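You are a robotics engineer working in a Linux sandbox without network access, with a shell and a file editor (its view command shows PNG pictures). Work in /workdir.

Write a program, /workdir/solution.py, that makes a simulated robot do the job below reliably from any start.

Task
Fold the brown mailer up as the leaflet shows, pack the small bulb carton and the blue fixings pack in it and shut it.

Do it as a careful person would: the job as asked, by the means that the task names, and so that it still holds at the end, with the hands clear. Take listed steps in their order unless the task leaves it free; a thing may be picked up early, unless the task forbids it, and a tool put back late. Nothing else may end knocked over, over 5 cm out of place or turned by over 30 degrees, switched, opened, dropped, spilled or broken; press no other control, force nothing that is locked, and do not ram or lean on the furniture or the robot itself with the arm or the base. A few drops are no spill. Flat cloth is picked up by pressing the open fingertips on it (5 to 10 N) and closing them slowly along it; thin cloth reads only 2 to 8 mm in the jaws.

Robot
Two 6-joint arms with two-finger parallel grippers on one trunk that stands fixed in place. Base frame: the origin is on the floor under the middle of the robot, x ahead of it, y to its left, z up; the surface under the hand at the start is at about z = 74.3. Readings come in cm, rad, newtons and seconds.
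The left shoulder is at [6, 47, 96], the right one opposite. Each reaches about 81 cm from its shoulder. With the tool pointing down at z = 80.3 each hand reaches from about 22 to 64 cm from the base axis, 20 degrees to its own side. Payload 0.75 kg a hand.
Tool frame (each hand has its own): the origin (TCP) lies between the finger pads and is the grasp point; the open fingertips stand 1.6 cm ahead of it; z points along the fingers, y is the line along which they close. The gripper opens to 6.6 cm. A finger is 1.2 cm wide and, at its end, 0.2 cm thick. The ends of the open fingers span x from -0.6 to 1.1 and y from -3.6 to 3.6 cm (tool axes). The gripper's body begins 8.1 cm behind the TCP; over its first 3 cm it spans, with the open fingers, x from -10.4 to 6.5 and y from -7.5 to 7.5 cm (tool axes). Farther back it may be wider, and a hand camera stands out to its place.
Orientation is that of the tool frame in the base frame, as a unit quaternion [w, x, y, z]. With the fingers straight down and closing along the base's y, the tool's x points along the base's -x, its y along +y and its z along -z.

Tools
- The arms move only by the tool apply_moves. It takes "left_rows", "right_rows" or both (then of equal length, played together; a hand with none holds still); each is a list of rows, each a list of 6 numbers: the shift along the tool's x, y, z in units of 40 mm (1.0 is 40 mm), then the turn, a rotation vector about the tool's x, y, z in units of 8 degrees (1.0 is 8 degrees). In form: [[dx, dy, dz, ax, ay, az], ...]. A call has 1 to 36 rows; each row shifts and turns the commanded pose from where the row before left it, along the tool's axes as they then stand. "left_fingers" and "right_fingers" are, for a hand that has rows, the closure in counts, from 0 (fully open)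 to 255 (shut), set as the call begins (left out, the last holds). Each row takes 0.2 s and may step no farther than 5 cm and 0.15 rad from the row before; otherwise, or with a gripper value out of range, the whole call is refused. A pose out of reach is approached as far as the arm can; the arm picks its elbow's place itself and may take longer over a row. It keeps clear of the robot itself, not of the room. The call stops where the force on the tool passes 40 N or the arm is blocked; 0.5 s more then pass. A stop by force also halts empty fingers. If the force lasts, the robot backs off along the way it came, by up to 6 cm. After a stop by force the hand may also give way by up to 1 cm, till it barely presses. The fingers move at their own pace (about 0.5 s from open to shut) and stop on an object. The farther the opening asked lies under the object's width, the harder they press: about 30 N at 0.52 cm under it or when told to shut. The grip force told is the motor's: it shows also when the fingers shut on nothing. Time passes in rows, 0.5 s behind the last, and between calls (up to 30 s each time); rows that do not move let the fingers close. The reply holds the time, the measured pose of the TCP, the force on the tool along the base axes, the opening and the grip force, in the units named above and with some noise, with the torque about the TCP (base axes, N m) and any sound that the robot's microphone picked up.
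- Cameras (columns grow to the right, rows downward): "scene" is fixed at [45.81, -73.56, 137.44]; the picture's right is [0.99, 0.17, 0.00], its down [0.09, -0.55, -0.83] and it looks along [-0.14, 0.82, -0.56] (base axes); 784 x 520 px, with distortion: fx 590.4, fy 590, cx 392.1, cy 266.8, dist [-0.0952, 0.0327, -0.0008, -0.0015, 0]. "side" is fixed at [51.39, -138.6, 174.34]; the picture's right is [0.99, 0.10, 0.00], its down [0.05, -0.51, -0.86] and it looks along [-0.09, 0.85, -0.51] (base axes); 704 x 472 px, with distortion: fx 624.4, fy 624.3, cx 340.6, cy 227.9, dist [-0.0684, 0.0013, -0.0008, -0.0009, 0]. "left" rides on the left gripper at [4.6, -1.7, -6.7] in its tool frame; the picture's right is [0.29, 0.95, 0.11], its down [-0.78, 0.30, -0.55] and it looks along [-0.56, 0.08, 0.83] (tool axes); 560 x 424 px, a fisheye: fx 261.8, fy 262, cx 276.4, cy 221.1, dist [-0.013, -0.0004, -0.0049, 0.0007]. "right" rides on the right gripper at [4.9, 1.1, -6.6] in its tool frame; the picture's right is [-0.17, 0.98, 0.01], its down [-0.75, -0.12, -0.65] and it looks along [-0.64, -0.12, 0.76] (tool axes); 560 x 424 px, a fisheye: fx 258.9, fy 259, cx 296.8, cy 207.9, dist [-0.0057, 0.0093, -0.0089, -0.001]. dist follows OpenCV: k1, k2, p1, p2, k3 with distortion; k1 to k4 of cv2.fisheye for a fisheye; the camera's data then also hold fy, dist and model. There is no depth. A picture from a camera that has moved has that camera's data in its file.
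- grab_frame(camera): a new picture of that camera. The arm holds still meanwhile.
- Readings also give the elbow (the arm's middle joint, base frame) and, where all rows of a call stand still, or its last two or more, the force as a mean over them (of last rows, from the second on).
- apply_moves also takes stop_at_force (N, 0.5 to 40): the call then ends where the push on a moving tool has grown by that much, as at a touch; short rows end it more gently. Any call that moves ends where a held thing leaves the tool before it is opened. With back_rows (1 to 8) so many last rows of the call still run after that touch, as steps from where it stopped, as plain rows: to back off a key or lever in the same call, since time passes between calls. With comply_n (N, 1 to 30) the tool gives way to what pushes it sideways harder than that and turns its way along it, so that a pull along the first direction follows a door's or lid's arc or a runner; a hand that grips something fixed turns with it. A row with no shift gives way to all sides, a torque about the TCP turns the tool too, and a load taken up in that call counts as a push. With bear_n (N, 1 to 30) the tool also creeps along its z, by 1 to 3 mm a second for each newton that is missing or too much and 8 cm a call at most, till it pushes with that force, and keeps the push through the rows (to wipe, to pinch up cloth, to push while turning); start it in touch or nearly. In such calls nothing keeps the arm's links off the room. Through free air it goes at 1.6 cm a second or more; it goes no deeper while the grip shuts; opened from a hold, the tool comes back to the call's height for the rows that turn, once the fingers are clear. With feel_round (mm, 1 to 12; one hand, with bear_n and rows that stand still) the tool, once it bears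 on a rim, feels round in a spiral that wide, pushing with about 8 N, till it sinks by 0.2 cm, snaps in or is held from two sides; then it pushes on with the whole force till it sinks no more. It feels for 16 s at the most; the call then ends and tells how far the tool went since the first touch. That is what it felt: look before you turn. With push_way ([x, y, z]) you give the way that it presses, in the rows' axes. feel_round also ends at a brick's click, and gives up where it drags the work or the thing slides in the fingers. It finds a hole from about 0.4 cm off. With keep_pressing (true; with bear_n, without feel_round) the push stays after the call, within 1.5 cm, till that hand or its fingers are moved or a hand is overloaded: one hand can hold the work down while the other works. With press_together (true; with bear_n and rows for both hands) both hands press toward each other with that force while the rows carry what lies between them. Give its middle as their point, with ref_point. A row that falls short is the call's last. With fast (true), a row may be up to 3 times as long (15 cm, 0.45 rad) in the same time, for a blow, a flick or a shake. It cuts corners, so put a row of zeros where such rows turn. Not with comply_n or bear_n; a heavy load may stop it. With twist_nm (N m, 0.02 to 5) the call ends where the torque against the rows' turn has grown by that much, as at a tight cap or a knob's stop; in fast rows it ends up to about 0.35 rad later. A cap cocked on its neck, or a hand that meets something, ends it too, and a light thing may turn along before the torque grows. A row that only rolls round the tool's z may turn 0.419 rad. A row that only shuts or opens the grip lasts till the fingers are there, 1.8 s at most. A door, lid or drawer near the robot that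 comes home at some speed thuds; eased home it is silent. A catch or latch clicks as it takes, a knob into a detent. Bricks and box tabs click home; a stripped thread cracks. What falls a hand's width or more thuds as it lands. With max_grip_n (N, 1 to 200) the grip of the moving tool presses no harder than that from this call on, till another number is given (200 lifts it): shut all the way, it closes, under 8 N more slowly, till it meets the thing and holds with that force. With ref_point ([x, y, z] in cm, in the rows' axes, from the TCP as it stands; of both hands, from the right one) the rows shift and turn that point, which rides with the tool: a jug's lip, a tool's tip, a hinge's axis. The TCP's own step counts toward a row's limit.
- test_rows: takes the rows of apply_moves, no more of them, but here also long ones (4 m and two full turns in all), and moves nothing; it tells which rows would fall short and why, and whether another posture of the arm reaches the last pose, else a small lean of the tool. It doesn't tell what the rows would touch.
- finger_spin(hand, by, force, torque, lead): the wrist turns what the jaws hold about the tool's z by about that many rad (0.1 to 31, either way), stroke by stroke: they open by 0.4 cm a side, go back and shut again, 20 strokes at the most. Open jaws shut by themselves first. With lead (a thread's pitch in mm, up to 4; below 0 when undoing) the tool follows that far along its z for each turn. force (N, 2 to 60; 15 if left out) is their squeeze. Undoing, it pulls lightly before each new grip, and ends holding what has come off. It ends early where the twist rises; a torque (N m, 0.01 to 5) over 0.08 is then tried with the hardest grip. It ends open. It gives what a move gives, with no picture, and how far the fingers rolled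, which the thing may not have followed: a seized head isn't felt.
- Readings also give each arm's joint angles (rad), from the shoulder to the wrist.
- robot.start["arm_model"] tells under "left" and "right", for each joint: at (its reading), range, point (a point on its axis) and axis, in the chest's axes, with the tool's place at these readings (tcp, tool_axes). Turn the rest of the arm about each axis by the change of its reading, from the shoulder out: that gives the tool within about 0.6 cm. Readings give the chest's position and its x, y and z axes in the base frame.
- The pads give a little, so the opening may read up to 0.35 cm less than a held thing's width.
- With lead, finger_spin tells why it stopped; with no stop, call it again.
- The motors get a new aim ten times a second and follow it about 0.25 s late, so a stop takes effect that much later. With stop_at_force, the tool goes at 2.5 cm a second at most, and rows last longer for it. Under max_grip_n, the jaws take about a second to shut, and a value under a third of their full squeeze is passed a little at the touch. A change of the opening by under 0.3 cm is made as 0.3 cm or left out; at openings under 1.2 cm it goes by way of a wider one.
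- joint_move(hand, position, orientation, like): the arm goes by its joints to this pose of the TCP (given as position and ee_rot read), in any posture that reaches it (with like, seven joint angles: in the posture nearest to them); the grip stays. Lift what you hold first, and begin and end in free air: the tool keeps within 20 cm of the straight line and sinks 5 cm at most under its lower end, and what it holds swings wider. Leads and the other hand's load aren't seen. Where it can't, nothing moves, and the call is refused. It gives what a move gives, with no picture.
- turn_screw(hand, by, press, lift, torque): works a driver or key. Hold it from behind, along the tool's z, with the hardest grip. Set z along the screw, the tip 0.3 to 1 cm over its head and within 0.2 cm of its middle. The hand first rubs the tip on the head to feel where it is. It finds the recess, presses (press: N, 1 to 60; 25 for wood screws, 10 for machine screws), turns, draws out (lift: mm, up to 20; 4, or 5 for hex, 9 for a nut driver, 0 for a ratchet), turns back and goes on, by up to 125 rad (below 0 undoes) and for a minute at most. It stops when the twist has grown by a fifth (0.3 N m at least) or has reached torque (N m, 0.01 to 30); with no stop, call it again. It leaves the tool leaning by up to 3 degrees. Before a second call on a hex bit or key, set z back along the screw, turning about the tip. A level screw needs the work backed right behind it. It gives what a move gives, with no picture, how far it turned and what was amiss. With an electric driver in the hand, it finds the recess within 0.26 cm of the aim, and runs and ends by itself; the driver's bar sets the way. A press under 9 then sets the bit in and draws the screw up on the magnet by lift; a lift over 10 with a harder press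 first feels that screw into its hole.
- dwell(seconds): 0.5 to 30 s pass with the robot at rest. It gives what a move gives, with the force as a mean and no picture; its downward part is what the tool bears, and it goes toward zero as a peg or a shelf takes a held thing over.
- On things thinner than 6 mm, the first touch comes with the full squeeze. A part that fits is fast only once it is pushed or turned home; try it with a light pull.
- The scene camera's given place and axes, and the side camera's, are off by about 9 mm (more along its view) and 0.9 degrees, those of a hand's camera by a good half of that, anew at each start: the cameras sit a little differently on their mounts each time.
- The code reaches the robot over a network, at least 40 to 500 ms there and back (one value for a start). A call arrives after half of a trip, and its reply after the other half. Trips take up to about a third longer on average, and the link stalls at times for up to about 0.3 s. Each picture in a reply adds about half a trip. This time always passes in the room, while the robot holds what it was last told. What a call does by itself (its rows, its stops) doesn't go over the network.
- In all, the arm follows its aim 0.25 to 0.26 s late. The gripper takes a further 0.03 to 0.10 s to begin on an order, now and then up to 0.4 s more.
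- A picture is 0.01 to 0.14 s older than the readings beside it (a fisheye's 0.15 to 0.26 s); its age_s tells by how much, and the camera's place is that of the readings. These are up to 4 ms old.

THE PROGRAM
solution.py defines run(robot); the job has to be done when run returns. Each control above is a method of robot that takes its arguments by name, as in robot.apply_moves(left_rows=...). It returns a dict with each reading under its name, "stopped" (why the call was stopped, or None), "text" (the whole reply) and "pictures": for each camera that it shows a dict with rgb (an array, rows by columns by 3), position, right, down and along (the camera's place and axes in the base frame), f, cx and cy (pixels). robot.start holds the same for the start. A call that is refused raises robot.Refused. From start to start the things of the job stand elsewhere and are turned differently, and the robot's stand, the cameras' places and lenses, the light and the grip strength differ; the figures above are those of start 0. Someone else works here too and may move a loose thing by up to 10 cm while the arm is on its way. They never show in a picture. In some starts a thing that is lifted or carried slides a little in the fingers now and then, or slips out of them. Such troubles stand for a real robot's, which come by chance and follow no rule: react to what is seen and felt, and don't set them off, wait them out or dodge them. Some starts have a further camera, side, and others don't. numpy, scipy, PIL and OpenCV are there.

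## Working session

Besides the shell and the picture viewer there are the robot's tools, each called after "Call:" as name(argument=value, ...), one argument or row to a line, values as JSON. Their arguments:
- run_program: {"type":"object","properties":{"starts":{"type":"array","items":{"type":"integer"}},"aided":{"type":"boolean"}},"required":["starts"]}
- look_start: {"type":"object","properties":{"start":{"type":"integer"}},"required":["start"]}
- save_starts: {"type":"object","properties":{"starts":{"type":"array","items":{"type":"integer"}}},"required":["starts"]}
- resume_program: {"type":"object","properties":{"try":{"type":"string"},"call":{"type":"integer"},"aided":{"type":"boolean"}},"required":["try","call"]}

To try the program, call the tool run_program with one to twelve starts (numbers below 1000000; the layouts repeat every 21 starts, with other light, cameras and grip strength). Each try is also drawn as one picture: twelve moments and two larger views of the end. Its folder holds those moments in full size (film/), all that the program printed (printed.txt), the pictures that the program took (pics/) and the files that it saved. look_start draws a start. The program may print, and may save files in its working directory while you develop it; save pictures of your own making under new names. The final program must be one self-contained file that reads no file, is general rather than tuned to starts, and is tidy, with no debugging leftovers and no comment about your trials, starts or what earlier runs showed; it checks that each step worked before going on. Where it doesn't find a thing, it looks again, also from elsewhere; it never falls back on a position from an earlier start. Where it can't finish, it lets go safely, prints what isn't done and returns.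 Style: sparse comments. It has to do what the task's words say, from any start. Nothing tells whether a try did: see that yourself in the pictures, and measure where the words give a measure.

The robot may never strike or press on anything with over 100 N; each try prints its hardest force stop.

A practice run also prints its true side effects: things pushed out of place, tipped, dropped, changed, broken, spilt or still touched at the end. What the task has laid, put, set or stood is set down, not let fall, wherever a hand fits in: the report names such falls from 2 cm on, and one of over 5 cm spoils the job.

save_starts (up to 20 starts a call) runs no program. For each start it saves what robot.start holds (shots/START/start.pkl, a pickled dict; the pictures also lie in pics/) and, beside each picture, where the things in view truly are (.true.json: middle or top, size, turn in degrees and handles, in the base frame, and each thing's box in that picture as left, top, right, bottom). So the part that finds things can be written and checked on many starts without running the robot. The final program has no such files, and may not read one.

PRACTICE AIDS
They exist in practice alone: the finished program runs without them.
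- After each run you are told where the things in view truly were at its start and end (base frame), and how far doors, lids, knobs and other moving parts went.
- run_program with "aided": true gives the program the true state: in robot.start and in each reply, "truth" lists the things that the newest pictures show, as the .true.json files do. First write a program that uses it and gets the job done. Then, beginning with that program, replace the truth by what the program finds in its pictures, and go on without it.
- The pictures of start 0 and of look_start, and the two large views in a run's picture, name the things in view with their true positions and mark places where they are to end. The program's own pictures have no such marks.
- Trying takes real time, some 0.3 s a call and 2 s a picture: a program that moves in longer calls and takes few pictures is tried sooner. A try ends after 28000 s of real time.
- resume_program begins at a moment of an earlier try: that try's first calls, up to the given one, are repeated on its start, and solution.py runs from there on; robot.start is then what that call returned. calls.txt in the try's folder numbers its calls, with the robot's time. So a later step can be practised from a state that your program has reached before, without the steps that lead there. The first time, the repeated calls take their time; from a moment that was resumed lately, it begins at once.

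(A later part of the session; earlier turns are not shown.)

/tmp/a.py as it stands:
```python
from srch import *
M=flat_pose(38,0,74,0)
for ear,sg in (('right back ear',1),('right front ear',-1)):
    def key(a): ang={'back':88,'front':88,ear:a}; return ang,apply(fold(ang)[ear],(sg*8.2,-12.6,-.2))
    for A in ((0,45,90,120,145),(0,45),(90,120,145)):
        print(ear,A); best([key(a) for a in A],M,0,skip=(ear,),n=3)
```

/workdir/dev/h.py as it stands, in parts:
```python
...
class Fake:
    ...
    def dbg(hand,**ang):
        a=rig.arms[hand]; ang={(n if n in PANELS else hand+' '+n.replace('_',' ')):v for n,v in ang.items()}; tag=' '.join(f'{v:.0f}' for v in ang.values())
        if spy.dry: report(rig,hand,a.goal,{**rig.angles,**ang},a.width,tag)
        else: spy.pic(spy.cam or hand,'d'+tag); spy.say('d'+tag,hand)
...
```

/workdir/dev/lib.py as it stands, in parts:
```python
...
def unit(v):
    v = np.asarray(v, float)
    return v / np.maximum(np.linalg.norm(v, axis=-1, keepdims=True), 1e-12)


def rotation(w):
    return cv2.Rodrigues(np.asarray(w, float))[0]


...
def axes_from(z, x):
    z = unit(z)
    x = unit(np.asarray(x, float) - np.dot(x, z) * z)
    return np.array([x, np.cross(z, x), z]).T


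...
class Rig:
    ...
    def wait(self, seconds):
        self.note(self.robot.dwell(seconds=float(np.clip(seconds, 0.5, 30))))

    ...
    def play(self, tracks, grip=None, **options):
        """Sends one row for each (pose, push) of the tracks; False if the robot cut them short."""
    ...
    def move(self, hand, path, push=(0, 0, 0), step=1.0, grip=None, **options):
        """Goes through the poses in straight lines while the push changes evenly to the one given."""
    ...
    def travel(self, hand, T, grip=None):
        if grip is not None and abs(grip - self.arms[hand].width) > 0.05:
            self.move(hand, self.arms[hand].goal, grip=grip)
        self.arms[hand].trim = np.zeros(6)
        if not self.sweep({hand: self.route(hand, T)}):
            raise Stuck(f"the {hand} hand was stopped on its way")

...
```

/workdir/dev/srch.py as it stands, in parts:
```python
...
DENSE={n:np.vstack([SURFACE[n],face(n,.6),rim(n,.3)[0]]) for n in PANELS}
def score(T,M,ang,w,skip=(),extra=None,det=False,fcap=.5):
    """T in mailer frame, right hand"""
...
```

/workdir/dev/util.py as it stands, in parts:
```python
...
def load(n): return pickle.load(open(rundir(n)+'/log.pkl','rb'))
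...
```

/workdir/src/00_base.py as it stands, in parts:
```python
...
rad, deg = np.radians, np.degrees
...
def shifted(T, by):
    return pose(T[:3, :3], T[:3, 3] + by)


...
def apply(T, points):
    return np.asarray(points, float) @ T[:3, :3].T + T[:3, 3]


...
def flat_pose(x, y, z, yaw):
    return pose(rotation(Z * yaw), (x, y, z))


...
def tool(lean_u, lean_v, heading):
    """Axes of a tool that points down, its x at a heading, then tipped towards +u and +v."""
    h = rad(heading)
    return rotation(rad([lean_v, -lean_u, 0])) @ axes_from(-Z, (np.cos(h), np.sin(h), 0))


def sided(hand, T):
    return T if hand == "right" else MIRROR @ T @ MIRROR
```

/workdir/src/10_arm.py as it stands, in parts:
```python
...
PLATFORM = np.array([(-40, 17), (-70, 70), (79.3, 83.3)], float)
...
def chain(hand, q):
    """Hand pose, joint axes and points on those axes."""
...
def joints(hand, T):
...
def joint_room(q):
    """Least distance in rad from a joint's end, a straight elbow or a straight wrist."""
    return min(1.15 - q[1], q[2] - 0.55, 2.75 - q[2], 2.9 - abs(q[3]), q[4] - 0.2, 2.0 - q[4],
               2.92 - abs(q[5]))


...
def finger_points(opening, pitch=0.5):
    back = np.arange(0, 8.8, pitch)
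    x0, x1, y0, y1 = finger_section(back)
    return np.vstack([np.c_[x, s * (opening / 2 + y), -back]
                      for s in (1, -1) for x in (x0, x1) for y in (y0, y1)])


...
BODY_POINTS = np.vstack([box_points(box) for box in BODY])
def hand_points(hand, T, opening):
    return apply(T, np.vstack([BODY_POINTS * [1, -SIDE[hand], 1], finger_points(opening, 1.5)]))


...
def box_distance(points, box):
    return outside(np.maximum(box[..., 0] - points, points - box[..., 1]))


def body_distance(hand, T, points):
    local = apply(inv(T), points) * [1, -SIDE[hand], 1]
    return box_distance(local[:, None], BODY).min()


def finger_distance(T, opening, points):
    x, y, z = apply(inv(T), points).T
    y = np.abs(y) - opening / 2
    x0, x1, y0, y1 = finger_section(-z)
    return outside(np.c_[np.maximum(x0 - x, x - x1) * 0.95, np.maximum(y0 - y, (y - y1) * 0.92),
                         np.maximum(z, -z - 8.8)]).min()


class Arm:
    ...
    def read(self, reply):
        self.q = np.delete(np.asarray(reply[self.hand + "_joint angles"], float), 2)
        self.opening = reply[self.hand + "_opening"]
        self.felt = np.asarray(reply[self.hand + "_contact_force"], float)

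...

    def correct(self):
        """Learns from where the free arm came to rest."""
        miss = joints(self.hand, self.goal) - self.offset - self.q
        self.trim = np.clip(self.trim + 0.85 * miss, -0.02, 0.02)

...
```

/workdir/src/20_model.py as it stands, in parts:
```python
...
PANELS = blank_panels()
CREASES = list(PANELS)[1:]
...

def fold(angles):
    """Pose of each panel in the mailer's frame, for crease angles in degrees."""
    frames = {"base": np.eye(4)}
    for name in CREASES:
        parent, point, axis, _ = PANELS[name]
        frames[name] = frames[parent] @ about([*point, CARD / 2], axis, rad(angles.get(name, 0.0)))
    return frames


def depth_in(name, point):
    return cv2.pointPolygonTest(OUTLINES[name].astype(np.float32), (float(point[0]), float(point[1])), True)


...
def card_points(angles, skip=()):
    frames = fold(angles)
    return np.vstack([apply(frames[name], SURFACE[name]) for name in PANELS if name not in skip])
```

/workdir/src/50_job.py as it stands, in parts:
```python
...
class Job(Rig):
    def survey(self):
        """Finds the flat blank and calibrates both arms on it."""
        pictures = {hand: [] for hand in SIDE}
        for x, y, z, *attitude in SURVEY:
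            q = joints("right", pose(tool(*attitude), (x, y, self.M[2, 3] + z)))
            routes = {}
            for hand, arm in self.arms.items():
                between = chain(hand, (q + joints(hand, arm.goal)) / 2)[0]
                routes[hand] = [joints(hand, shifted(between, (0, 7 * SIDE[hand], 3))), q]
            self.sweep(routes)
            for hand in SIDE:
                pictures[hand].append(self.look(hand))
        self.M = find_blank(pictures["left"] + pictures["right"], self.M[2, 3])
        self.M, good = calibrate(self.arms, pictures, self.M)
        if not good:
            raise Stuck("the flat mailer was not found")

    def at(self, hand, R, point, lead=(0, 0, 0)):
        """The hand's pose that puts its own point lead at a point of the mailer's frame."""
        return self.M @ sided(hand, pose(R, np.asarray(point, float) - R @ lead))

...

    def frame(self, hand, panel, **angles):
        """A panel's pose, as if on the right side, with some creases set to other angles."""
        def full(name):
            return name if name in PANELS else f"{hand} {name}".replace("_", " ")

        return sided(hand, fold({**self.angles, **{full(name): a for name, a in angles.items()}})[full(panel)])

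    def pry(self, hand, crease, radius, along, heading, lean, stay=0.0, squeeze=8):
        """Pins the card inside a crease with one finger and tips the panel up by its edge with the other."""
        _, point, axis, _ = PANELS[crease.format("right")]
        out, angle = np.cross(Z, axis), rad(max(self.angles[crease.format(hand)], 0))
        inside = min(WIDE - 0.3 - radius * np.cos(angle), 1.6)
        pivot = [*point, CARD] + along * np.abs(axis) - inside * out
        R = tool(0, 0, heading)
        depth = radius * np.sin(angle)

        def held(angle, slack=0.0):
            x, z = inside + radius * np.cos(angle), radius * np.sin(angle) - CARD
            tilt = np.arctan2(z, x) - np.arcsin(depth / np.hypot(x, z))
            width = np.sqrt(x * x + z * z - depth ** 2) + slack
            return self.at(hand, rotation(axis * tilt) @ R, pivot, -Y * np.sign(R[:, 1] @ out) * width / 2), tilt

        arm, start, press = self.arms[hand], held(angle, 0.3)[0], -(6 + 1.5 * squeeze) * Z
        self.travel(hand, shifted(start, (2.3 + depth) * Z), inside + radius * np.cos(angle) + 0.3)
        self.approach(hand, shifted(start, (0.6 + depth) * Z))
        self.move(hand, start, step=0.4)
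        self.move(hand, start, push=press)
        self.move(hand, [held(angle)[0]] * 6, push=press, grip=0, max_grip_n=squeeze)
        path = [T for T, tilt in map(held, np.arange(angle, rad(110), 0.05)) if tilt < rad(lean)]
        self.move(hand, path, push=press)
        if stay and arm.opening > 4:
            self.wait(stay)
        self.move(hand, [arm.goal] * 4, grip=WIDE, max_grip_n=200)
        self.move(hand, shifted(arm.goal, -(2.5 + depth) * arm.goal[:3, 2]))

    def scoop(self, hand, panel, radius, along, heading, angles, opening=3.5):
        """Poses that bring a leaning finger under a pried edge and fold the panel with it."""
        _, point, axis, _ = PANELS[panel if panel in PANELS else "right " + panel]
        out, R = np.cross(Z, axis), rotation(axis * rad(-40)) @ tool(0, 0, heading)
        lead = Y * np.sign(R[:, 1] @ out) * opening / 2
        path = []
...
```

```bash
cd /workdir; cat src/30_vision.py
```

```text
# Seeing

class Picture:
    def __init__(self, data):
        self.rgb = cv2.GaussianBlur(np.asarray(data["rgb"], np.float32), (0, 0), 0.7) + 4
        self.tint = np.log(self.rgb[..., 0] / self.rgb[..., 1])
        self.light = self.rgb.max(2)
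        u, _, vt = np.linalg.svd(np.array([data["right"], data["down"], data["along"]], float).T)
        self.T = pose(u @ vt, data["position"])
        self.f = np.array([data["f"], data.get("fy", data["f"])], float)
        self.c = np.array([data["cx"], data["cy"]], float)
        self.k = np.asarray(data["dist"], float)
        self.q = None

    def pixels(self, local):
        r = np.maximum(np.hypot(local[..., 0], local[..., 1]), 1e-9)
        t = np.arctan2(r, local[..., 2])
        s, k = np.minimum(t * t, 1.7), self.k
        t = t * (1 + s * (k[0] + s * (k[1] + s * (k[2] + s * k[3]))))
        return local[..., :2] * (t / r)[..., None] * self.f + self.c

    def project(self, points, T=None):
        return self.pixels(apply(inv(self.T if T is None else T), points))


def sample(image, px):
    return map_coordinates(image, [px[..., 1], px[..., 0]], order=1, cval=0)


def nudged(T, x):
    return T @ pose(rotation(x[:3]), x[3:])


def crossing(profiles):
    """Where each profile passes from its first value to its last, in samples."""
    left = (profiles - profiles[:, -1:]) / (profiles[:, :1] - profiles[:, -1:] + 1e-6)
    return np.clip(left, 0, 1).sum(1) - 0.5


def search_lines(picture, T, points, along, reach):
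    px = picture.project(points, T)
    d = picture.project(points + 0.02 * along, T) - px
    normals = unit(np.c_[-d[:, 1], d[:, 0]])
    steps = np.arange(-reach - 4, reach + 4.1, 0.5)
    return px[:, None] + normals[:, None] * steps[None, :, None], normals, steps


def best_steps(lines, normals, values, score, least):
    """Sub-pixel place of the best scoring step on each search line."""
    k, i = score.argmax(1), np.arange(len(score))
    fine = 0.5 * crossing(values[i[:, None], k[:, None] + np.arange(3, 14)])
    return lines[i, k + 3] + normals * fine[:, None], normals, score[i, k] > least


def finger_edges(picture, T, points, along, reach):
    lines, normals, _ = search_lines(picture, T, points, along, reach)
    light = sample(picture.light, lines)
    score = (light[:, 10:-6] - light[:, 6:-10]) / (light[:, 4:-12] + 15)
    return best_steps(lines, normals, light, score, 0.15)


def table_edges(picture, T, points, along, reach):
    """Edges from brown card to green table."""
    lines, normals, steps = search_lines(picture, T, points, along, reach)
    tint, light = sample(picture.tint, lines), sample(picture.light, lines)
    inner, outer = tint[:, :-16], tint[:, 16:]
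    ok = (inner > 0.03) & (outer < 0) & (inner - outer > 0.27) & (light[:, :-16] > 60)
    ok &= light[:, 16:] > 0.45 * light[:, :-16]
    score = (tint[:, 6:-10] - tint[:, 10:-6]) * ok * (1 - 0.3 * np.abs(steps[8:-8]) / reach)
    return best_steps(lines, normals, tint, score, 0.07)


def fit_camera(picture, T, points, along, find_edges, reaches, spread):
    """The camera pose that lays known edges on the picture, its information and its support."""
    x, information, support = np.zeros(6), np.zeros((6, 6)), 0
    for reach in reaches:
        px, normals, ok = find_edges(picture, nudged(T, x), points, along, reach)

        def misfit(y):
            return np.r_[((picture.project(points, nudged(T, y)) - px) * normals).sum(1)[ok], y / spread]

        fit = least_squares(misfit, x, loss="cauchy", f_scale=reach / 4, x_scale=spread, max_nfev=12)
        x, information = fit.x, fit.jac[:-6].T @ fit.jac[:-6]
        support = (np.abs(fit.fun[:-6]) < 1).sum()
    return nudged(T, x), information, support


def finger_outline(opening):
    corners = np.array([(1.11, 1.45, -3), (0.49, 0.18, 0), (0.49, 0, 0), (-0.49, 0, 0), (-1.53, 0.28, -3)])
    points, along = [], []
    for s in (1, -1):
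        c = (corners + Y * opening / 2) * [1, s, 1]
        for a, b, count in ((c[0], c[1], 14), (c[2], c[3], 6), (c[3], c[4], 14)):
            points += [a + (b - a) * t for t in np.linspace(0, 1, count + 2)[1:-1]]
            along += [s * unit(b - a)] * count
    return np.array(points), np.array(along)


def blank_outline():
    edge = [(p, d) for name in PANELS for p, d in zip(*rim(name, 0.5))
            if all(depth_in(other, p + 0.6 * d) < -0.35 for other in PANELS)
            and not (abs(p[1]) > 21.2 and 1.6 < abs(p[0]) < 4.05)]
    return np.array([p for p, _ in edge]), np.array([d for _, d in edge])


BLANK_EDGE, BLANK_OUT = blank_outline()


def camera_over_blank(picture, T, reaches):
    """The camera's pose in the frame of the flat blank, from a guess at it."""
    facing = ((T[:3, 3] - BLANK_EDGE) * BLANK_OUT).sum(1) > 0
    points = BLANK_EDGE + np.outer(np.where(facing, -0.5, 0.5) * CARD, Z)
    return fit_camera(picture, T, points, np.cross(Z, BLANK_OUT), table_edges, reaches,
                      np.repeat([0.03, 0.7], 3))


def find_blank(pictures, height):
    """Rough pose of the flat blank, by matching its shape to the brown seen on the table."""
    xs, ys = np.arange(-10, 90, 0.5), np.arange(-65, 65, 0.5)
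    ground = np.stack([*np.meshgrid(xs, ys, indexing="ij"), np.full((len(xs), len(ys)), height)], -1)
    brown = np.zeros(ground.shape[:2], np.float32)
    for picture in pictures:
        px = picture.project(ground)
        tint, light = sample(picture.tint, px), sample(picture.light, px)
        brown += (light > 70) * (((tint > 0.07) & (tint < 0.55)) * 1.0 - (tint < -0.05))
    best = (-np.inf, None)
    for yaw in rad(np.arange(-180, 180, 3)):
        shape = np.zeros((129, 129), np.float32)
        for outline in OUTLINES.values():
            corners = (outline @ rotation(Z * yaw)[:2, :2].T)[:, ::-1] * 2 + 64
            cv2.fillPoly(shape, [np.round(corners).astype(np.int32)], 1.0)
        shape = 2 * shape - cv2.dilate(shape, np.ones((13, 13), np.uint8))
        _, score, _, (j, i) = cv2.minMaxLoc(cv2.matchTemplate(brown, shape, cv2.TM_CCORR))
        if score > best[0]:
            best = (score, flat_pose(xs[i + 64], ys[j + 64], height, yaw))
    return best[1]


def calibrate(arms, pictures, M):
    """Joint offsets, camera mounts and the blank's pose, from views of the flat blank."""
    mount_spread = np.repeat([0.006, 0.5], 3)
    given = {hand: arm.mount for hand, arm in arms.items()}

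    def weight(information, floor):
        spread = np.linalg.inv(information + 1e-3 * np.eye(6)) * 0.5 + np.diag(np.repeat(floor, 3) ** 2)
        return np.linalg.cholesky(np.linalg.inv(spread)).T

    def error(seen, T):
        return seen[1] @ np.r_[turn_between(seen[0], T), apply(inv(seen[0]), T[:3, 3])]

    def adopt(x):
        for (hand, arm), part in zip(arms.items(), x[4:].reshape(-1, 12)):
            arm.offset, arm.mount = 0.03 * part[:6], nudged(given[hand], part[6:] * mount_spread)
        return M @ flat_pose(*x[:3], 0.05 * x[3])

    def camera(arm, picture):
        return chain(arm.hand, picture.q + arm.offset)[0] @ arm.mount

    def misfit(x):
        back = inv(adopt(x))
        return np.concatenate([x[4:], *[error(seen, arms[hand].mount) for hand, seen in mounts.items()],
                               *[error(seen, back @ camera(arm, picture)) for arm, picture, seen in views]])

    mounts = {}
    for hand, arm in arms.items():
        fits = [fit_camera(picture, arm.mount, *finger_outline(arm.opening), finger_edges,
                           (30, 20, 10, 5, 3), mount_spread) for picture in pictures[hand]]
        fits = sorted(fits, key=lambda fit: -fit[2])[:5]
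        middle = np.median([fit[0][:3, 3] for fit in fits], 0)
        T, information, _ = min(fits, key=lambda fit: np.linalg.norm(fit[0][:3, 3] - middle))
        mounts[hand] = (T, weight(information, [0.004, 0.02]))
    x, views = np.zeros(4 + 12 * len(arms)), []
    for reaches in ((30, 30, 20, 12, 8, 5, 3), (15, 8, 5, 3), (5, 3)):
        x = least_squares(misfit, x, loss="soft_l1", f_scale=2.0, max_nfev=30).x
        back, views = inv(adopt(x)), []
        for hand, arm in arms.items():
            for picture in pictures[hand]:
                T, information, support = camera_over_blank(picture, back @ camera(arm, picture), reaches)
                if support >= 40:
                    views.append((arm, picture, (T, weight(information, [0.002, 0.05]))))
    fit = least_squares(misfit, x, loss="soft_l1", f_scale=2.0, max_nfev=30)
    found = adopt(fit.x)
    for hand, arm in arms.items():
        for picture in pictures[hand]:
            picture.T = camera(arm, picture)
    enough = all(sum(view[0] is arm for view in views) >= 4 for arm in arms.values())
    return found, enough and np.median(np.abs(fit.fun)) < 2
```

```bash
cd /workdir; cp /tmp/a.py dev/a_ear.py; cd dev; time python3 a_ear.py; cat util.py show.py; ls ../runs | tail -5; ls ../runs/030_start6 ../runs/030_start6/film
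```

```text
right back ear (0, 45, 90, 120, 145)
   (40, 20, 0) {'j': 1.1, 'body': 0.8, 'tab': 1.9, 'plat': 4.4, 'fing': 1.2}
   (20, 50, -30) {'j': 2.6, 'body': 0.7, 'tab': 1.7, 'plat': 7.8, 'fing': 4.8}
   (30, 10, -15) {'j': 1.2, 'body': 0.6, 'tab': 5.6, 'plat': 5.4, 'fing': 1.6}
right back ear (0, 45)
   (10, 50, -105) {'j': 3.5, 'body': 2.6, 'tab': 2.6, 'plat': 14.9, 'fing': 6.5}
   (10, 50, -135) {'j': 3.5, 'body': 2.6, 'tab': 2.9, 'plat': 16.1, 'fing': 6.3}
   (10, 50, -120) {'j': 3.5, 'body': 2.6, 'tab': 2.6, 'plat': 15.3, 'fing': 6.5}
right back ear (90, 120, 145)
   (30, 0, -45) {'j': 3.4, 'body': 1.7, 'tab': 6.4, 'plat': 7.3, 'fing': 2.5}
   (30, -10, -45) {'j': 2.7, 'body': 1.4, 'tab': 5.5, 'plat': 7.3, 'fing': 2.1}
   (30, 10, -45) {'j': 1.8, 'body': 1.3, 'tab': 5.9, 'plat': 7.3, 'fing': 3.0}
right front ear (0, 45, 90, 120, 145)
   (0, 0, 0) {'j': 3.4, 'body': 1.3, 'tab': 10.4, 'plat': 5.3, 'fing': 2.3}
   (0, -10, 0) {'j': 2.6, 'body': 1.3, 'tab': 10.0, 'plat': 5.0, 'fing': 1.9}
   (0, 50, 165) {'j': 3.5, 'body': 1.3, 'tab': 2.0, 'plat': 8.7, 'fing': 2.5}
right front ear (0, 45)
   (10, 0, -45) {'j': 4.1, 'body': 4.4, 'tab': 9.9, 'plat': 4.3, 'fing': 4.2}
   (10, 0, -60) {'j': 4.1, 'body': 3.4, 'tab': 9.9, 'plat': 5.5, 'fing': 4.1}
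   (20, 0, 135) {'j': 3.4, 'body': 4.1, 'tab': 8.1, 'plat': 5.9, 'fing': 4.3}
right front ear (90, 120, 145)
   (0, 0, 0) {'j': 3.4, 'body': 1.3, 'tab': 10.5, 'plat': 7.5, 'fing': 2.3}
   (0, -10, 0) {'j': 2.6, 'body': 1.3, 'tab': 10.1, 'plat': 7.3, 'fing': 1.9}
   (0, 50, 165) {'j': 3.5, 'body': 1.3, 'tab': 2.1, 'plat': 11.4, 'fing': 2.5}
import sys,json,glob,pickle
sys.path.insert(0,'/workdir/dev')
from base import *
np.set_printoptions(precision=2,suppress=True,linewidth=200)
def truth(s):
    T={}
    for f in glob.glob(f'/workdir/shots/{s}/pics/*.true.json'):
        for t in json.load(open(f))['things']: T[t['name']]=t
    return T
CEN={'':(0,0),'back wall':(8.31,0),'front wall':(-8.27,0),'lid':(16.45,0),'tuck flap':(24.27,0)}
for n,sg in (('left',1),('right',-1)):
    CEN.update({n+' back ear':(8.16,sg*11.355),n+' front ear':(-8.16,sg*11.355),n+' inner wall':(0,sg*18.66),n+' outer wall':(0,sg*12.24),n+' wall top':(0,sg*15.48),n+' lid wing':(16.52,sg*10.33)})
def flat_pose(T):
    A=[];B=[]
    for n,c in CEN.items():
        k=('brown mailer '+n).strip()
        if k in T: A.append(c);B.append(T[k]['centre'][:2])
    A=np.array(A);B=np.array(B);a=A-A.mean(0);b=B-B.mean(0)
    th=np.arctan2((a[:,0]*b[:,1]-a[:,1]*b[:,0]).sum(),(a*b).sum())
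    R=rotvec(Z*th); p=B.mean(0)-R[:2,:2]@A.mean(0)
    m=T['brown mailer']; z=(m['centre'][2]-0.15+m['foot_top_z'][0])/2
    return pose(R,[p[0],p[1],z])
def start(s): return pickle.load(open(f'/workdir/shots/{s}/start.pkl','rb'))
def loadpic(path):
    d=json.load(open(path.replace('.png','.json'))); d['rgb']=cv2.imread(path)[:,:,::-1]; return Picture(d)
def rectify(pic,M,ur,vr,ppc,z=0.3):
    u=np.arange(ur[1],ur[0],-1/ppc);v=np.arange(vr[1],vr[0],-1/ppc)
    U,V=np.meshgrid(u,v,indexing='ij')
    px=pic.project(apply(M,np.stack([U,V,0*U+z],-1))).astype(np.float32)
    return cv2.remap(pic.rgb,px[...,0],px[...,1],cv2.INTER_CUBIC)
def save(name,rgb): cv2.imwrite('/workdir/tmp/'+name+'.png',np.ascontiguousarray(rgb[:,:,::-1]))
def grid(ims,n,w=None):
    if w: ims=[cv2.resize(i,(w,int(w*i.shape[0]/i.shape[1])),interpolation=cv2.INTER_AREA if w<i.shape[1] else cv2.INTER_CUBIC) for i in ims]
    h=max(i.shape[0] for i in ims);w=max(i.shape[1] for i in ims)
    ims=[np.pad(i,((0,h-i.shape[0]),(0,w-i.shape[1]),(0,0))) for i in ims]
    while len(ims)%n: ims.append(np.zeros_like(ims[0]))
    return np.vstack([np.hstack(ims[i:i+n]) for i in range(0,len(ims),n)])
def rundir(n):
    n,_,s=str(n).partition('.')
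    if n=='l': n=max(int(d.split('/')[-1].split('_')[0]) for d in glob.glob('/workdir/runs/*'))
    return sorted(d for d in glob.glob(f'/workdir/runs/{int(n):03d}_*') if not s or d.split('/')[-1].split('_')[1]=='start'+s)[0]
def load(n): return pickle.load(open(rundir(n)+'/log.pkl','rb'))
def label(im,t):
    im=im.copy(); cv2.putText(im,str(t),(5,18),0,0.55,(255,255,0),2); return im
from util import *
import argparse
a=argparse.ArgumentParser(); a.add_argument('run'); a.add_argument('-c',default=''); a.add_argument('-t',default=''); a.add_argument('-n',type=int,default=3); a.add_argument('-w',type=int,default=560); a.add_argument('-s',default=':'); a.add_argument('-z',type=float,default=0)
a=a.parse_args()
L=[e for e in load(a.run) if e['kind']=='pic' and (not a.c or e['cam'] in a.c.split(',')) and any(t in e['tag'] for t in a.t.split(','))]
L=eval('L['+a.s+']') if ':' in a.s else [L[int(i)] for i in a.s.split(',')]
ims=[]
for e in L:
    p=Picture(e['pic']); im=p.rgb
    if a.z and e['cam'] in('scene','side'):
        c=np.array(e['M'][:3,3] if e.get('M') is not None else e['truth'].get('brown mailer',{'centre':[36,0,74]})['centre'])+[2,0,5]
        x,y=p.project(c); r=a.z*p.f[0]/np.linalg.norm(c-p.T[:3,3]); k=a.w/(2*r)
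        im=cv2.warpAffine(im,np.array([[k,0,a.w/2-k*x],[0,k,a.w*.378-k*y]]),(a.w,int(a.w*.757)),flags=cv2.INTER_CUBIC)
    im=cv2.resize(im,(a.w,int(a.w*im.shape[0]/im.shape[1])),interpolation=cv2.INTER_AREA if a.w<im.shape[1] else cv2.INTER_CUBIC)
    im=(255*(im/255.)**0.8).astype(np.uint8)
    ims.append(label(im,f"{e['n']} {e['cam']} {e['tag']}"))
save('a',grid(ims,a.n)); print(len(ims))
026_start6
027_start6
028_start6
029_start6
030_start6
../runs/030_start6:
calls.txt
film
film.png
log.pkl
marks.pkl
out.txt
pics
printed.txt
solution.py

../runs/030_start6/film:
00_103s.png
01_122s.png
02_138s.png
03_167s.png
04_198s.png
05_204s.png
06_207s.png
07_236s.png
08_281s.png
09_287s.png
10_290s.png
11_308s.png
real	0m16.778s
user	0m16.893s
sys	0m0.060s
```

View /workdir/start0/pics/000_scene.png

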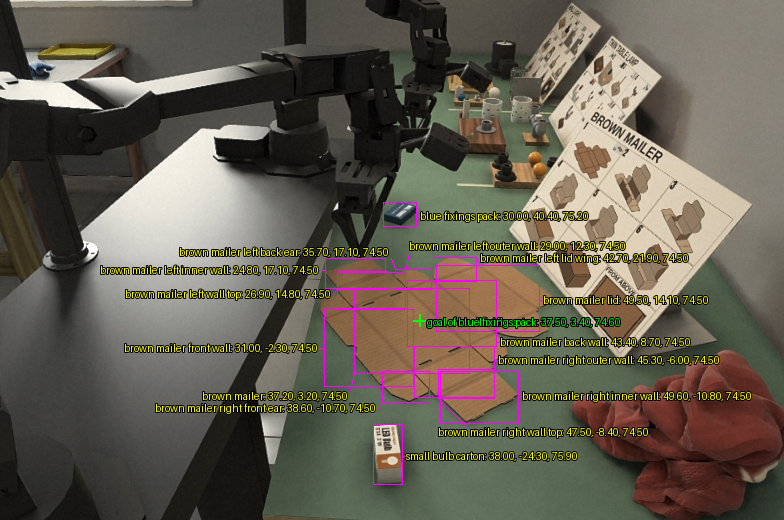

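View /workdir/runs/030_start6/film.png

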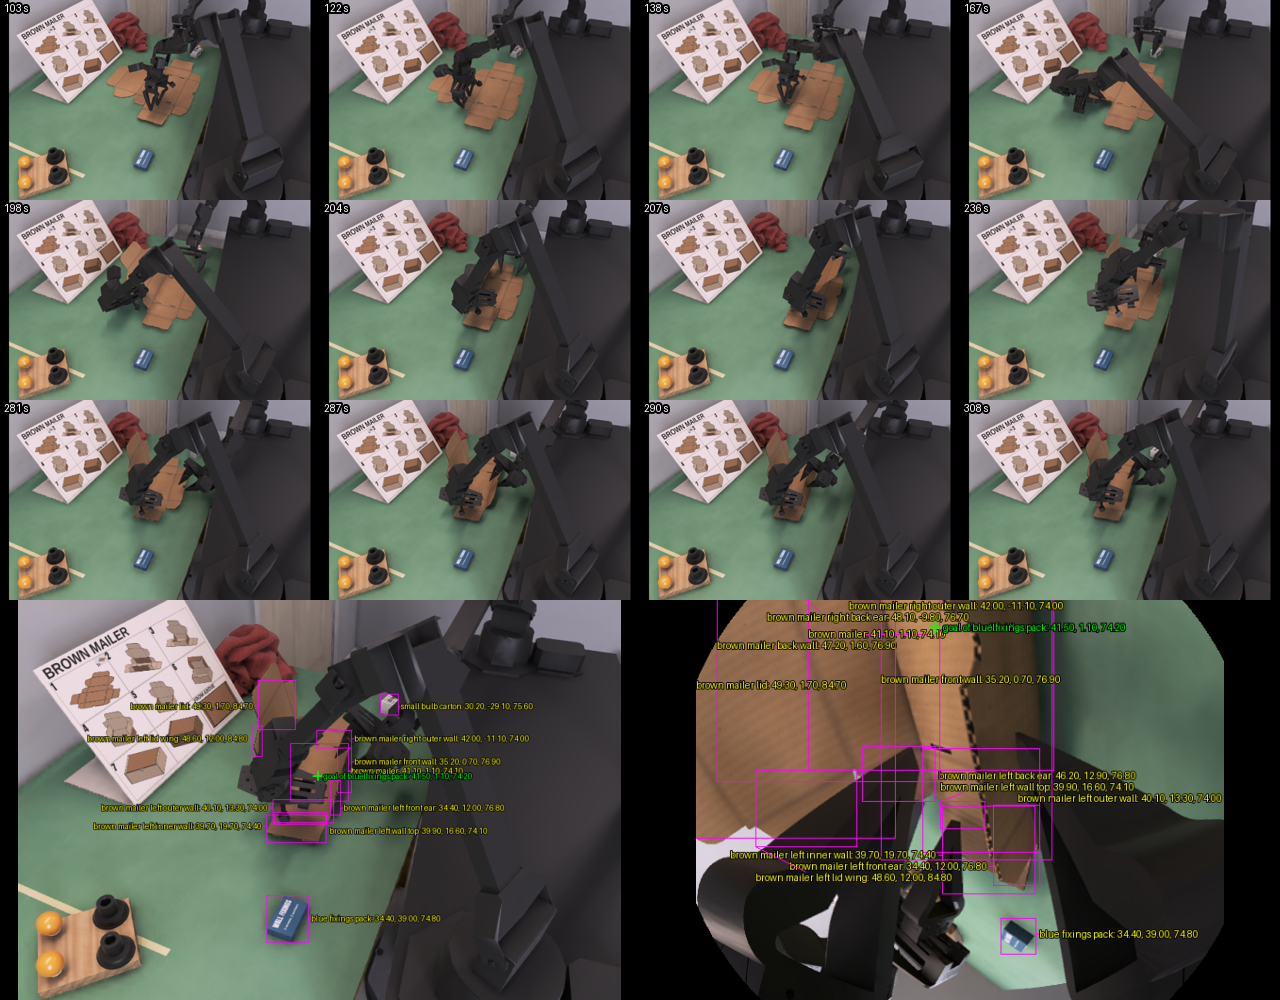

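```bash
cd /workdir; cat runs/030_start6/out.txt; cat runs/030_start6/solution.py; python3 -c "
import json
d=json.load(open('shots/6/pics/000_scene.true.json'))
for t in d['things']: print(t)
" | cut -c1-420
```

```text
116 half dM 0.5,-0.1,0.1,-0.1 B=50 lbe=10 li=7 ri=7
123 d70 l 4.2,7.4,5.7 lag 0,-1,-1 F 7,-2,-6 g6.59 dM 0.0,0.0,0.1,0.0 B=68
125 d90 l 2.5,7.5,5.7 lag 1,-1,-2 F 8,-3,-5 g6.59 B=87
127 d110 l 1.0,7.6,5.3 lag 3,0,0 F 9,-1,-5 g6.59 dM -0.1,0.1,0.1,0.5 B=103
129 d130 l -0.2,7.5,4.3 lag 5,-1,2 F 5,0,1 g6.59 B=120 lbe=5 lo=-1 lt=1
131 d145 l -1.2,7.4,3.3 lag 4,-1,3 F 7,-2,0 g6.59 lbe=-0 lo=-0
133 d158 l -1.1,7.3,2.7 lag 10,-3,9 F 6,0,6 g6.59 lbe=-3 rbe=-4
135 d158 l -1.2,7.3,2.6 lag 9,-3,8 F 6,-1,4 g6.59 lbe=-7 rbe=-6
141 up dM -0.3,0.1,0.1,1.1 lbe=4 rbe=-1
151 slid dM -0.8,0.5,0.1,3.3 B=75
166 pried dM 0.2,0.2,0.1,-0.6 F=12
173 held dM 0.0,0.0,0.1,0.0
177 d36 r -8.9,4.0,3.0 lag -9,5,-5 F -1,2,-8 g3.56 dM 0.1,0.1,0.4,0.4 tilt3 F=24 lo=3
179 d60 r -7.9,4.2,4.3 lag -16,6,-7 F -4,-1,-6 g3.60 dM 0.1,0.1,0.4,0.5 tilt3 F=40
181 d85 r -6.5,4.4,5.2 lag -19,8,-5 F -7,-8,0 g3.60 dM 0.1,0.1,0.3,0.7 tilt2 F=59
183 d109 r -3.9,4.4,5.6 lag -12,8,1 F -7,-12,4 g3.56 dM 0.2,0.0,0.1,0.6 tilt1 F=92 lfe=-2 lo=1
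185 d134 r -2.9,5.1,4.9 lag -19,15,3 F -7,-8,4 g3.56 F=110
187 d158 r -1.3,5.0,3.8 lag -14,14,7 F -9,-12,8 g3.53 F=137 rfe=-1
194 up F=81
import sys; sys.path.insert(0,'/workdir/dev')
from h import *
def run(robot): launch(robot,main)
def main(j,s):
    s.restore(29,'held'); h,o='left','right'
    j.arms[h].trim*=0; j.angles[h+' back ear']=0
    def fork(wall):
        T = j.frame(h, "back ear", back=wall)
        return j.at(h, T[:3, :3] @ axes_from(rotation(Z * rad(36)) @ Y, -X), apply(T, (8.5, -8.99 - 1.7, CARD / 2)))
    j.move(h,[fork(w) for w in range(90,50,-8)]); j.move(h,[fork(56)]*3,grip=2.2)
    j.push_back(h)
    j.park(h); j.slide(o,flat_pose(42,0,j.M[2,3],0)); j.observe('slid')
    j.raise_front(o)
{'name': 'brown mailer', 'centre': [36.0, 5.0, 74.0], 'size': [18.6, 10.8, 0.3], 'yaw': -97.0, 'tilt': 0, 'foot_top_z': [73.9, 74.2], 'box': [357, 200, 465, 288]}
{'name': 'small bulb carton', 'centre': [30.2, -29.1, 75.6], 'size': [7.6, 3.4, 3.4], 'yaw': -107.0, 'tilt': 0, 'foot_top_z': [73.9, 77.3], 'box': [471, 115, 506, 152]}
{'name': 'brown mailer inside', 'top': [36.4, 5.0, 74.2], 'size': [14.2, 8.1], 'yaw': -97.0}
{'name': 'blue fixings pack', 'centre': [34.4, 39.0, 74.8], 'size': [6.5, 4.1, 1.7], 'yaw': -94.0, 'tilt': 0, 'foot_top_z': [73.9, 75.6], 'box': [323, 384, 377, 445]}
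{'name': 'brown mailer left wall top', 'centre': [37.8, 20.4, 74.0], 'moves': 'turns', 'axis': [0.99, -0.11, 0.0], 'pivot': [37.8, 20.1, 74.0], 'now': 0.0, 'shut_open': [90.0, 0.0], 'box': [339, 293, 406, 318]}
{'name': 'brown mailer left inner wall', 'centre': [38.2, 23.6, 74.0], 'handles': [[38.4, 25.6, 74.0]], 'moves': 'turns', 'axis': [0.99, -0.11, 0.0], 'pivot': [37.8, 20.8, 74.0], 'now': 0.0, 'shut_open': [90.0, 0.0], 'box': [322, 295, 405, 345]}
{'name': 'brown mailer left outer wall', 'centre': [37.4, 17.2, 74.0], 'moves': 'turns', 'axis': [0.99, -0.11, 0.0], 'pivot': [37.1, 14.3, 74.0], 'now': -0.0, 'shut_open': [90.0, 0.0], 'box': [338, 267, 424, 316]}
{'name': 'brown mailer left front ear', 'centre': [29.2, 17.3, 74.0], 'handles': [[29.8, 19.0, 74.0]], 'moves': 'turns', 'axis': [0.99, -0.11, 0.0], 'pivot': [28.7, 14.9, 74.0], 'now': -0.0, 'shut_open': [90.0, 0.0], 'box': [415, 287, 460, 319]}
{'name': 'brown mailer left back ear', 'centre': [45.4, 15.4, 74.0], 'handles': [[45.3, 17.3, 74.0]], 'moves': 'turns', 'axis': [0.99, -0.11, 0.0], 'pivot': [45.4, 13.0, 74.0], 'now': 0.0, 'shut_open': [90.0, 0.0], 'box': [318, 256, 356, 286]}
{'name': 'brown mailer front wall', 'centre': [27.8, 6.0, 74.0], 'moves': 'turns', 'axis': [0.11, 0.99, 0.0], 'pivot': [30.6, 5.7, 74.0], 'now': 0.0, 'shut_open': [90.0, 0.0], 'box': [425, 218, 497, 299]}
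{'name': 'brown mailer back wall', 'centre': [44.3, 4.1, 74.0], 'moves': 'turns', 'axis': [-0.11, -0.99, 0.0], 'pivot': [41.4, 4.4, 74.0], 'now': -0.0, 'shut_open': [90.0, 0.0], 'box': [324, 193, 403, 266]}
{'name': 'brown mailer left lid wing', 'centre': [53.6, 13.4, 74.0], 'handles': [[54.9, 15.2, 74.0]], 'moves': 'turns', 'axis': [0.99, -0.11, 0.0], 'pivot': [53.1, 11.3, 74.0], 'now': 0.0, 'shut_open': [90.0, 0.0], 'box': [265, 236, 325, 265]}
{'name': 'brown mailer right front ear', 'centre': [26.6, -5.3, 74.0], 'handles': [[26.8, -7.2, 74.0]], 'moves': 'turns', 'axis': [-0.99, 0.11, 0.0], 'pivot': [26.7, -2.9, 74.0], 'now': -0.0, 'shut_open': [90.0, 0.0], 'box': [466, 202, 499, 226]}
{'name': 'brown mailer right outer wall', 'centre': [34.6, -7.1, 74.0], 'moves': 'turns', 'axis': [-0.99, 0.11, 0.0], 'pivot': [34.9, -4.2, 74.0], 'now': -0.0, 'shut_open': [90.0, 0.0], 'box': [404, 182, 475, 216]}
{'name': 'brown mailer right wall top', 'centre': [34.2, -10.3, 74.0], 'moves': 'turns', 'axis': [-0.99, 0.11, 0.0], 'pivot': [34.3, -10.0, 74.0], 'now': 0.0, 'shut_open': [90.0, 0.0], 'box': [419, 181, 474, 197]}
{'name': 'brown mailer right inner wall', 'centre': [33.9, -13.5, 74.0], 'handles': [[33.6, -15.6, 74.0]], 'moves': 'turns', 'axis': [-0.99, 0.11, 0.0], 'pivot': [34.2, -10.7, 74.0], 'now': 0.0, 'shut_open': [90.0, 0.0], 'box': [419, 166, 482, 195]}
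```

```bash
cd /workdir; python3 - <<'E'
p='src/50_job.py'; s=open(p).read()
s=s.replace('''    def frame(self, hand, panel, **angles):
        """A panel's pose, as if on the right side, with some creases set to other angles."""
        def full(name):
            return name if name in PANELS else f"{hand} {name}".replace("_", " ")

        return sided(hand, fold({**self.angles, **{full(name): a for name, a in angles.items()}})[full(panel)])
''','''    def frame(self, hand, panel, **angles):
        """A panel's pose, as if on the right side, with some creases set to other angles."""
        angles = {**self.angles, **{named(hand, name): angle for name, angle in angles.items()}}
        return sided(hand, fold(angles)[named(hand, panel)])

    def touch(self, hand, panel, point, R, opening=0.0, finger=0, gap=0.0, **angles):
        """The pose in which a finger (or both, if shut) bears on a panel's outer face, and the way it pushes."""
        T, lead = self.frame(hand, panel, **angles), finger * opening / 2 * Y
        own = finger_points(opening, 0.2)
        own = (own[own[:, 1] * finger >= 0] - lead) @ R.T @ T[:3, :3] + (*point, 0)
        depth = max(p[2] for p in own if depth_in(named("right", panel), p) > 0)
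        return self.at(hand, R, apply(T, (*point, -depth - gap)), lead), (self.M @ sided(hand, T))[:3, 2]

    def bend(self, hand, panel, keys, force, stay, opening=0.0, finger=0):
        """Folds a panel with a fingertip. Keys: angle, the point on the blank, the tool's attitude."""
        def contact(angle, gap=0.0):
            u, v, *attitude = between(keys, angle)
            return self.touch(hand, panel, (u, v), tool(*attitude), opening, finger, gap, **{panel: angle})

        arm, first, last = self.arms[hand], self.angles[named(hand, panel)], keys[-1][0]
        self.travel(hand, contact(first, 1.0)[0], opening)
        self.move(hand, contact(first)[0], step=0.5)
        angles = np.linspace(first, last, int((last - first) / 5) + 2)
        track = [(T, way * force * share) for (T, way), share in zip(map(contact, angles), np.linspace(0.2, 1, len(angles)))]
        for k in range(0, len(track), 8):
            self.play({hand: track[k:k + 8]})
            self.dbg(hand, **{panel: angles[k:k + 8][-1]})
        self.insist(hand)
        self.dbg(hand, **{panel: last})
        self.wait(stay)
        self.move(hand, [contact(angle, gap)[0] for angle, gap in np.linspace((last, 0), (0.5 * last, 0.8), 10)[1:]], step=1.5)

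    def insist(self, hand, within=0.25):
        """Makes up for the give of the arm under a load."""
        arm = self.arms[hand]
        for _ in range(3):
            if np.linalg.norm((arm.pose - arm.goal)[:3, 3]) > within:
                arm.correct(0.04)
                self.move(hand, [arm.goal] * 2, push=arm.push)
''')
s=s.replace("between = chain(hand, (q + joints(hand, arm.goal)) / 2)[0]","halfway = chain(hand, (q + joints(hand, arm.goal)) / 2)[0]").replace("shifted(between,","shifted(halfway,")
open(p,'w').write(s)
p='src/10_arm.py'; s=open(p).read()
s=s.replace('''    def correct(self):
        """Learns from where the free arm came to rest."""''','''    def correct(self, most=0.02):
        """Learns from where the arm came to rest."""''').replace("0.85 * miss, -0.02, 0.02)","0.85 * miss, -most, most)")
open(p,'w').write(s)
open('src/00_base.py','a').write('''

def between(keys, x):
    """The rest of a table's row, interpolated over its first column."""
    first, *others = np.array(keys, float).T
    return [np.interp(x, first, column) for column in others]
''')
p='src/20_model.py'; s=open(p).read()
s=s.replace('''def fold(angles):''','''def named(side, panel):
    return panel if panel in PANELS else f"{side} {panel}".replace("_", " ")


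def fold(angles):''')
open(p,'w').write(s)
E
dev/build; cat > dev/opt.py <<'E'
from srch import *
class J(Job):
    def __init__(s): s.M=np.eye(4); s.angles=dict.fromkeys(CREASES,0.)
j=J()
MS=[flat_pose(39.5,-2,74,rad(5)),flat_pose(42,3,74,rad(-5)),flat_pose(39.5,3,74,rad(5)),flat_pose(42,-2,74,rad(-5))]
def terms(seq,Ms=None,extra=None):
    """seq: (T, angles, opening, skip)"""
    out={}
    for T,ang,w,skip in seq:
        ang={**j.angles,**{named('right',k):v for k,v in ang.items()}}
        d=raw(T,ang,w,tuple(named('right',k) for k in skip),Ms or MS,extra)
        for k,v in d.items(): out.setdefault(k,[]).append(v)
    return {k:np.array(v) for k,v in out.items()}
def raw(T,ang,w,skip,Ms,extra):
    key=(tuple(sorted(ang.items())),skip)
    if key not in score.c:
        F=fold(ang); score.c[key]=(card_points(ang),np.vstack([apply(F[n],DENSE[n]) for n in PANELS if n not in skip]))
    C,D=score.c[key]; P=hand_points('right',T,w); D=D[np.linalg.norm(D-T[:3,3],axis=1)<10]
    d=dict(j=8*min(joint_room(joints('right',M@T)) for M in Ms),body=body_distance('right',T,C)-.15,tab=P[:len(BODY_POINTS),2].min()-.3,plat=box_distance(apply(Ms[0],P),PLATFORM).min(),fing=2.5*(finger_distance(T,w,D)-.15) if len(D) else 9)
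    if extra is not None: d['o']=min(body_distance('right',T,extra),finger_distance(T,w,extra))-1
    return d
def improve(make,x,sig,n=500,reg=None,seed=0,**k):
    x=np.array(x,float); sig=np.broadcast_to(sig,x.shape); r=np.random.default_rng(seed)
    def f(x):
        try: t=terms(make(x),**k)
        except ValueError: return 1e9
        return np.log(sum(np.exp(-2*v).sum() for v in t.values()))/2+(reg(x) if reg else 0)
    b=f(x)
    for i in range(n):
        y=x+sig*r.normal(size=x.shape)*(r.random(x.shape)<.35)*(1.2-i/n); v=f(y)
        if v<b: x,b=y,v
    print(np.round(x,1).tolist(),{a:round(float(v.min()),1) for a,v in terms(make(x),**k).items()}); return x
def bendseq(panel,keys,angles,w=0,finger=0):
    out=[]
    for i,a in enumerate(angles):
        u,v,*att=between(keys,a)
        out.append((j.touch('right',panel,(u,v),tool(*att),w,finger,1. if i==0 else 0,**{panel:a})[0],{panel:a},w,(panel,)))
    return out
E
cat > dev/a_ear.py <<'E'
from opt import *
j.angles.update(back=89,front=88)
A=[0,0,20,40,60,80,100,125,152]
reg=lambda x:(np.diff(x[:,3:],axis=0)**2).sum()/2e4
sig=[0,0,0,8,8,15]
import sys
if sys.argv[1]=='b':
  for k in ([(0,8.2,-12.4,10,50,-100),(70,8.2,-12.4,10,35,-70),(152,8.2,-12.4,30,0,-45)],[(0,8.2,-12.4,20,50,-30),(70,8.2,-12.4,30,50,-30),(152,8.2,-12.4,40,45,-30)]):
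    improve(lambda x:bendseq('back ear',x,A),k,sig,reg=reg)
else:
  for k in ([(0,-8.2,-12.4,5,0,0),(152,-8.2,-12.4,0,0,0)],[(0,-8.2,-12.4,5,45,-90),(152,-8.2,-12.4,-15,45,-130)],[(0,-8.2,-12.4,5,10,-45),(152,-8.2,-12.4,-10,30,-20)]):
    improve(lambda x:bendseq('front ear',x,A),k,sig,n=300,reg=reg)
E
cd dev; time (python3 a_ear.py b > /tmp/b.txt & python3 a_ear.py f; wait; cat /tmp/b.txt)
```

```text
[[0.0, -8.2, -12.4, 4.1, 5.6, -0.8], [152.0, -8.2, -12.4, 11.1, 0.3, 0.0]] {'j': 2.7, 'body': 2.2, 'tab': 10.1, 'plat': 5.0, 'fing': 2.1}
[[0.0, -8.2, -12.4, 1.0, 45.4, -95.7], [152.0, -8.2, -12.4, -7.7, 57.3, -111.1]] {'j': 2.5, 'body': 1.2, 'tab': 1.6, 'plat': 8.9, 'fing': 1.0}
[[0.0, -8.2, -12.4, 11.7, 0.4, -43.1], [152.0, -8.2, -12.4, 3.0, 3.7, -39.3]] {'j': 2.6, 'body': 2.3, 'tab': 9.6, 'plat': 4.1, 'fing': 1.9}
[[0.0, 8.2, -12.4, 2.3, 47.8, -81.5], [70.0, 8.2, -12.4, 7.1, 50.3, -79.0], [152.0, 8.2, -12.4, 32.3, -2.0, -30.1]] {'j': -0.1, 'body': -0.2, 'tab': 2.3, 'plat': 8.8, 'fing': 3.5}
[[0.0, 8.2, -12.4, 0.7, 53.3, -0.5], [70.0, 8.2, -12.4, 9.1, 49.2, -7.3], [152.0, 8.2, -12.4, 19.4, 51.5, -27.0]] {'j': 2.0, 'body': 1.3, 'tab': 1.5, 'plat': 11.6, 'fing': 3.4}
real	0m17.445s
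user	0m32.435s
sys	0m0.196s
```

```bash
cd /workdir/dev; cat >> opt.py <<'E'
def attitude(R):
    z=R[:,2]; ax=np.cross(-Z,z); w=unit(ax)*np.arccos(-z[2]); x=rotation(w).T@R[:,0]
    return [-deg(w[1]),deg(w[0]),deg(np.arctan2(x[1],x[0]))]
E
cat > a_wall.py <<'E'
from opt import *
import sys
reg=lambda x:(np.diff(x[:,3:],axis=0)**2).sum()/2e4
sig=[0,0,0,6,6,10]
if sys.argv[1]=='b':
    k=[(w,10,-7.5,*attitude(rotation(-Y * rad(min(w, 45 + w / 3))) @ axes_from(rotation(Z * rad(np.interp(w, (110, 158), (27, 40)))) @ Y, -X))) for w in (45,70,110,156)]
    Ms=MS+[flat_pose(33,-3,74,0)]; j.angles.update({'right back ear':8,'right inner':8})
    improve(lambda x:bendseq('back',x,[45,50,70,90,110,130,145,156],WIDE,-1),k,sig,n=0,Ms=Ms[::-1])
    improve(lambda x:bendseq('back',x,[45,50,70,90,110,130,145,156],WIDE,-1),k,sig,n=400,reg=reg,Ms=Ms[::-1])
else:
    j.angles.update(back=90)
    for k in ([(75,-10,-3.5,25,0,-90),(156,-10,-3.5,25,0,-90)],[(75,-10,-3.5,25,0,-45),(156,-10,-3.5,25,0,-45)]):
        improve(lambda x:bendseq('front',x,[75,75,100,130,156]),k,sig,n=200,reg=reg)
E
time (python3 a_wall.py b > /tmp/b.txt & python3 a_wall.py f; wait; cat /tmp/b.txt)
```

```text
[[75.0, -10.0, -3.5, 19.3, 6.1, -89.4], [156.0, -10.0, -3.5, 29.2, 6.7, -91.9]] {'j': 2.5, 'body': 4.3, 'tab': 5.8, 'plat': 4.4, 'fing': 4.3}
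[[75.0, -10.0, -3.5, 4.9, 11.7, -30.3], [156.0, -10.0, -3.5, 26.5, 6.3, -26.7]] {'j': 2.5, 'body': 4.4, 'tab': 6.2, 'plat': 4.8, 'fing': 4.1}
[[45.0, 10.0, -7.5, -24.2, 67.1, -118.5], [70.0, 10.0, -7.5, -12.0, 63.9, -103.4], [110.0, 10.0, -7.5, -4.7, 63.1, -95.1], [156.0, 10.0, -7.5, 5.1, 50.6, -86.7]] {'j': -0.4, 'body': 0.5, 'tab': 1.4, 'plat': 5.6, 'fing': -2.5}
[[45.0, 10.0, -7.5, -13.1, 66.7, -121.0], [70.0, 10.0, -7.5, -18.0, 72.5, -105.0], [110.0, 10.0, -7.5, -21.6, 55.1, -81.1], [156.0, 10.0, -7.5, 12.4, 34.2, -65.4]] {'j': -0.2, 'body': 0.7, 'tab': 1.7, 'plat': 3.9, 'fing': -0.8}
real	0m5.387s
user	0m9.139s
sys	0m0.046s
```

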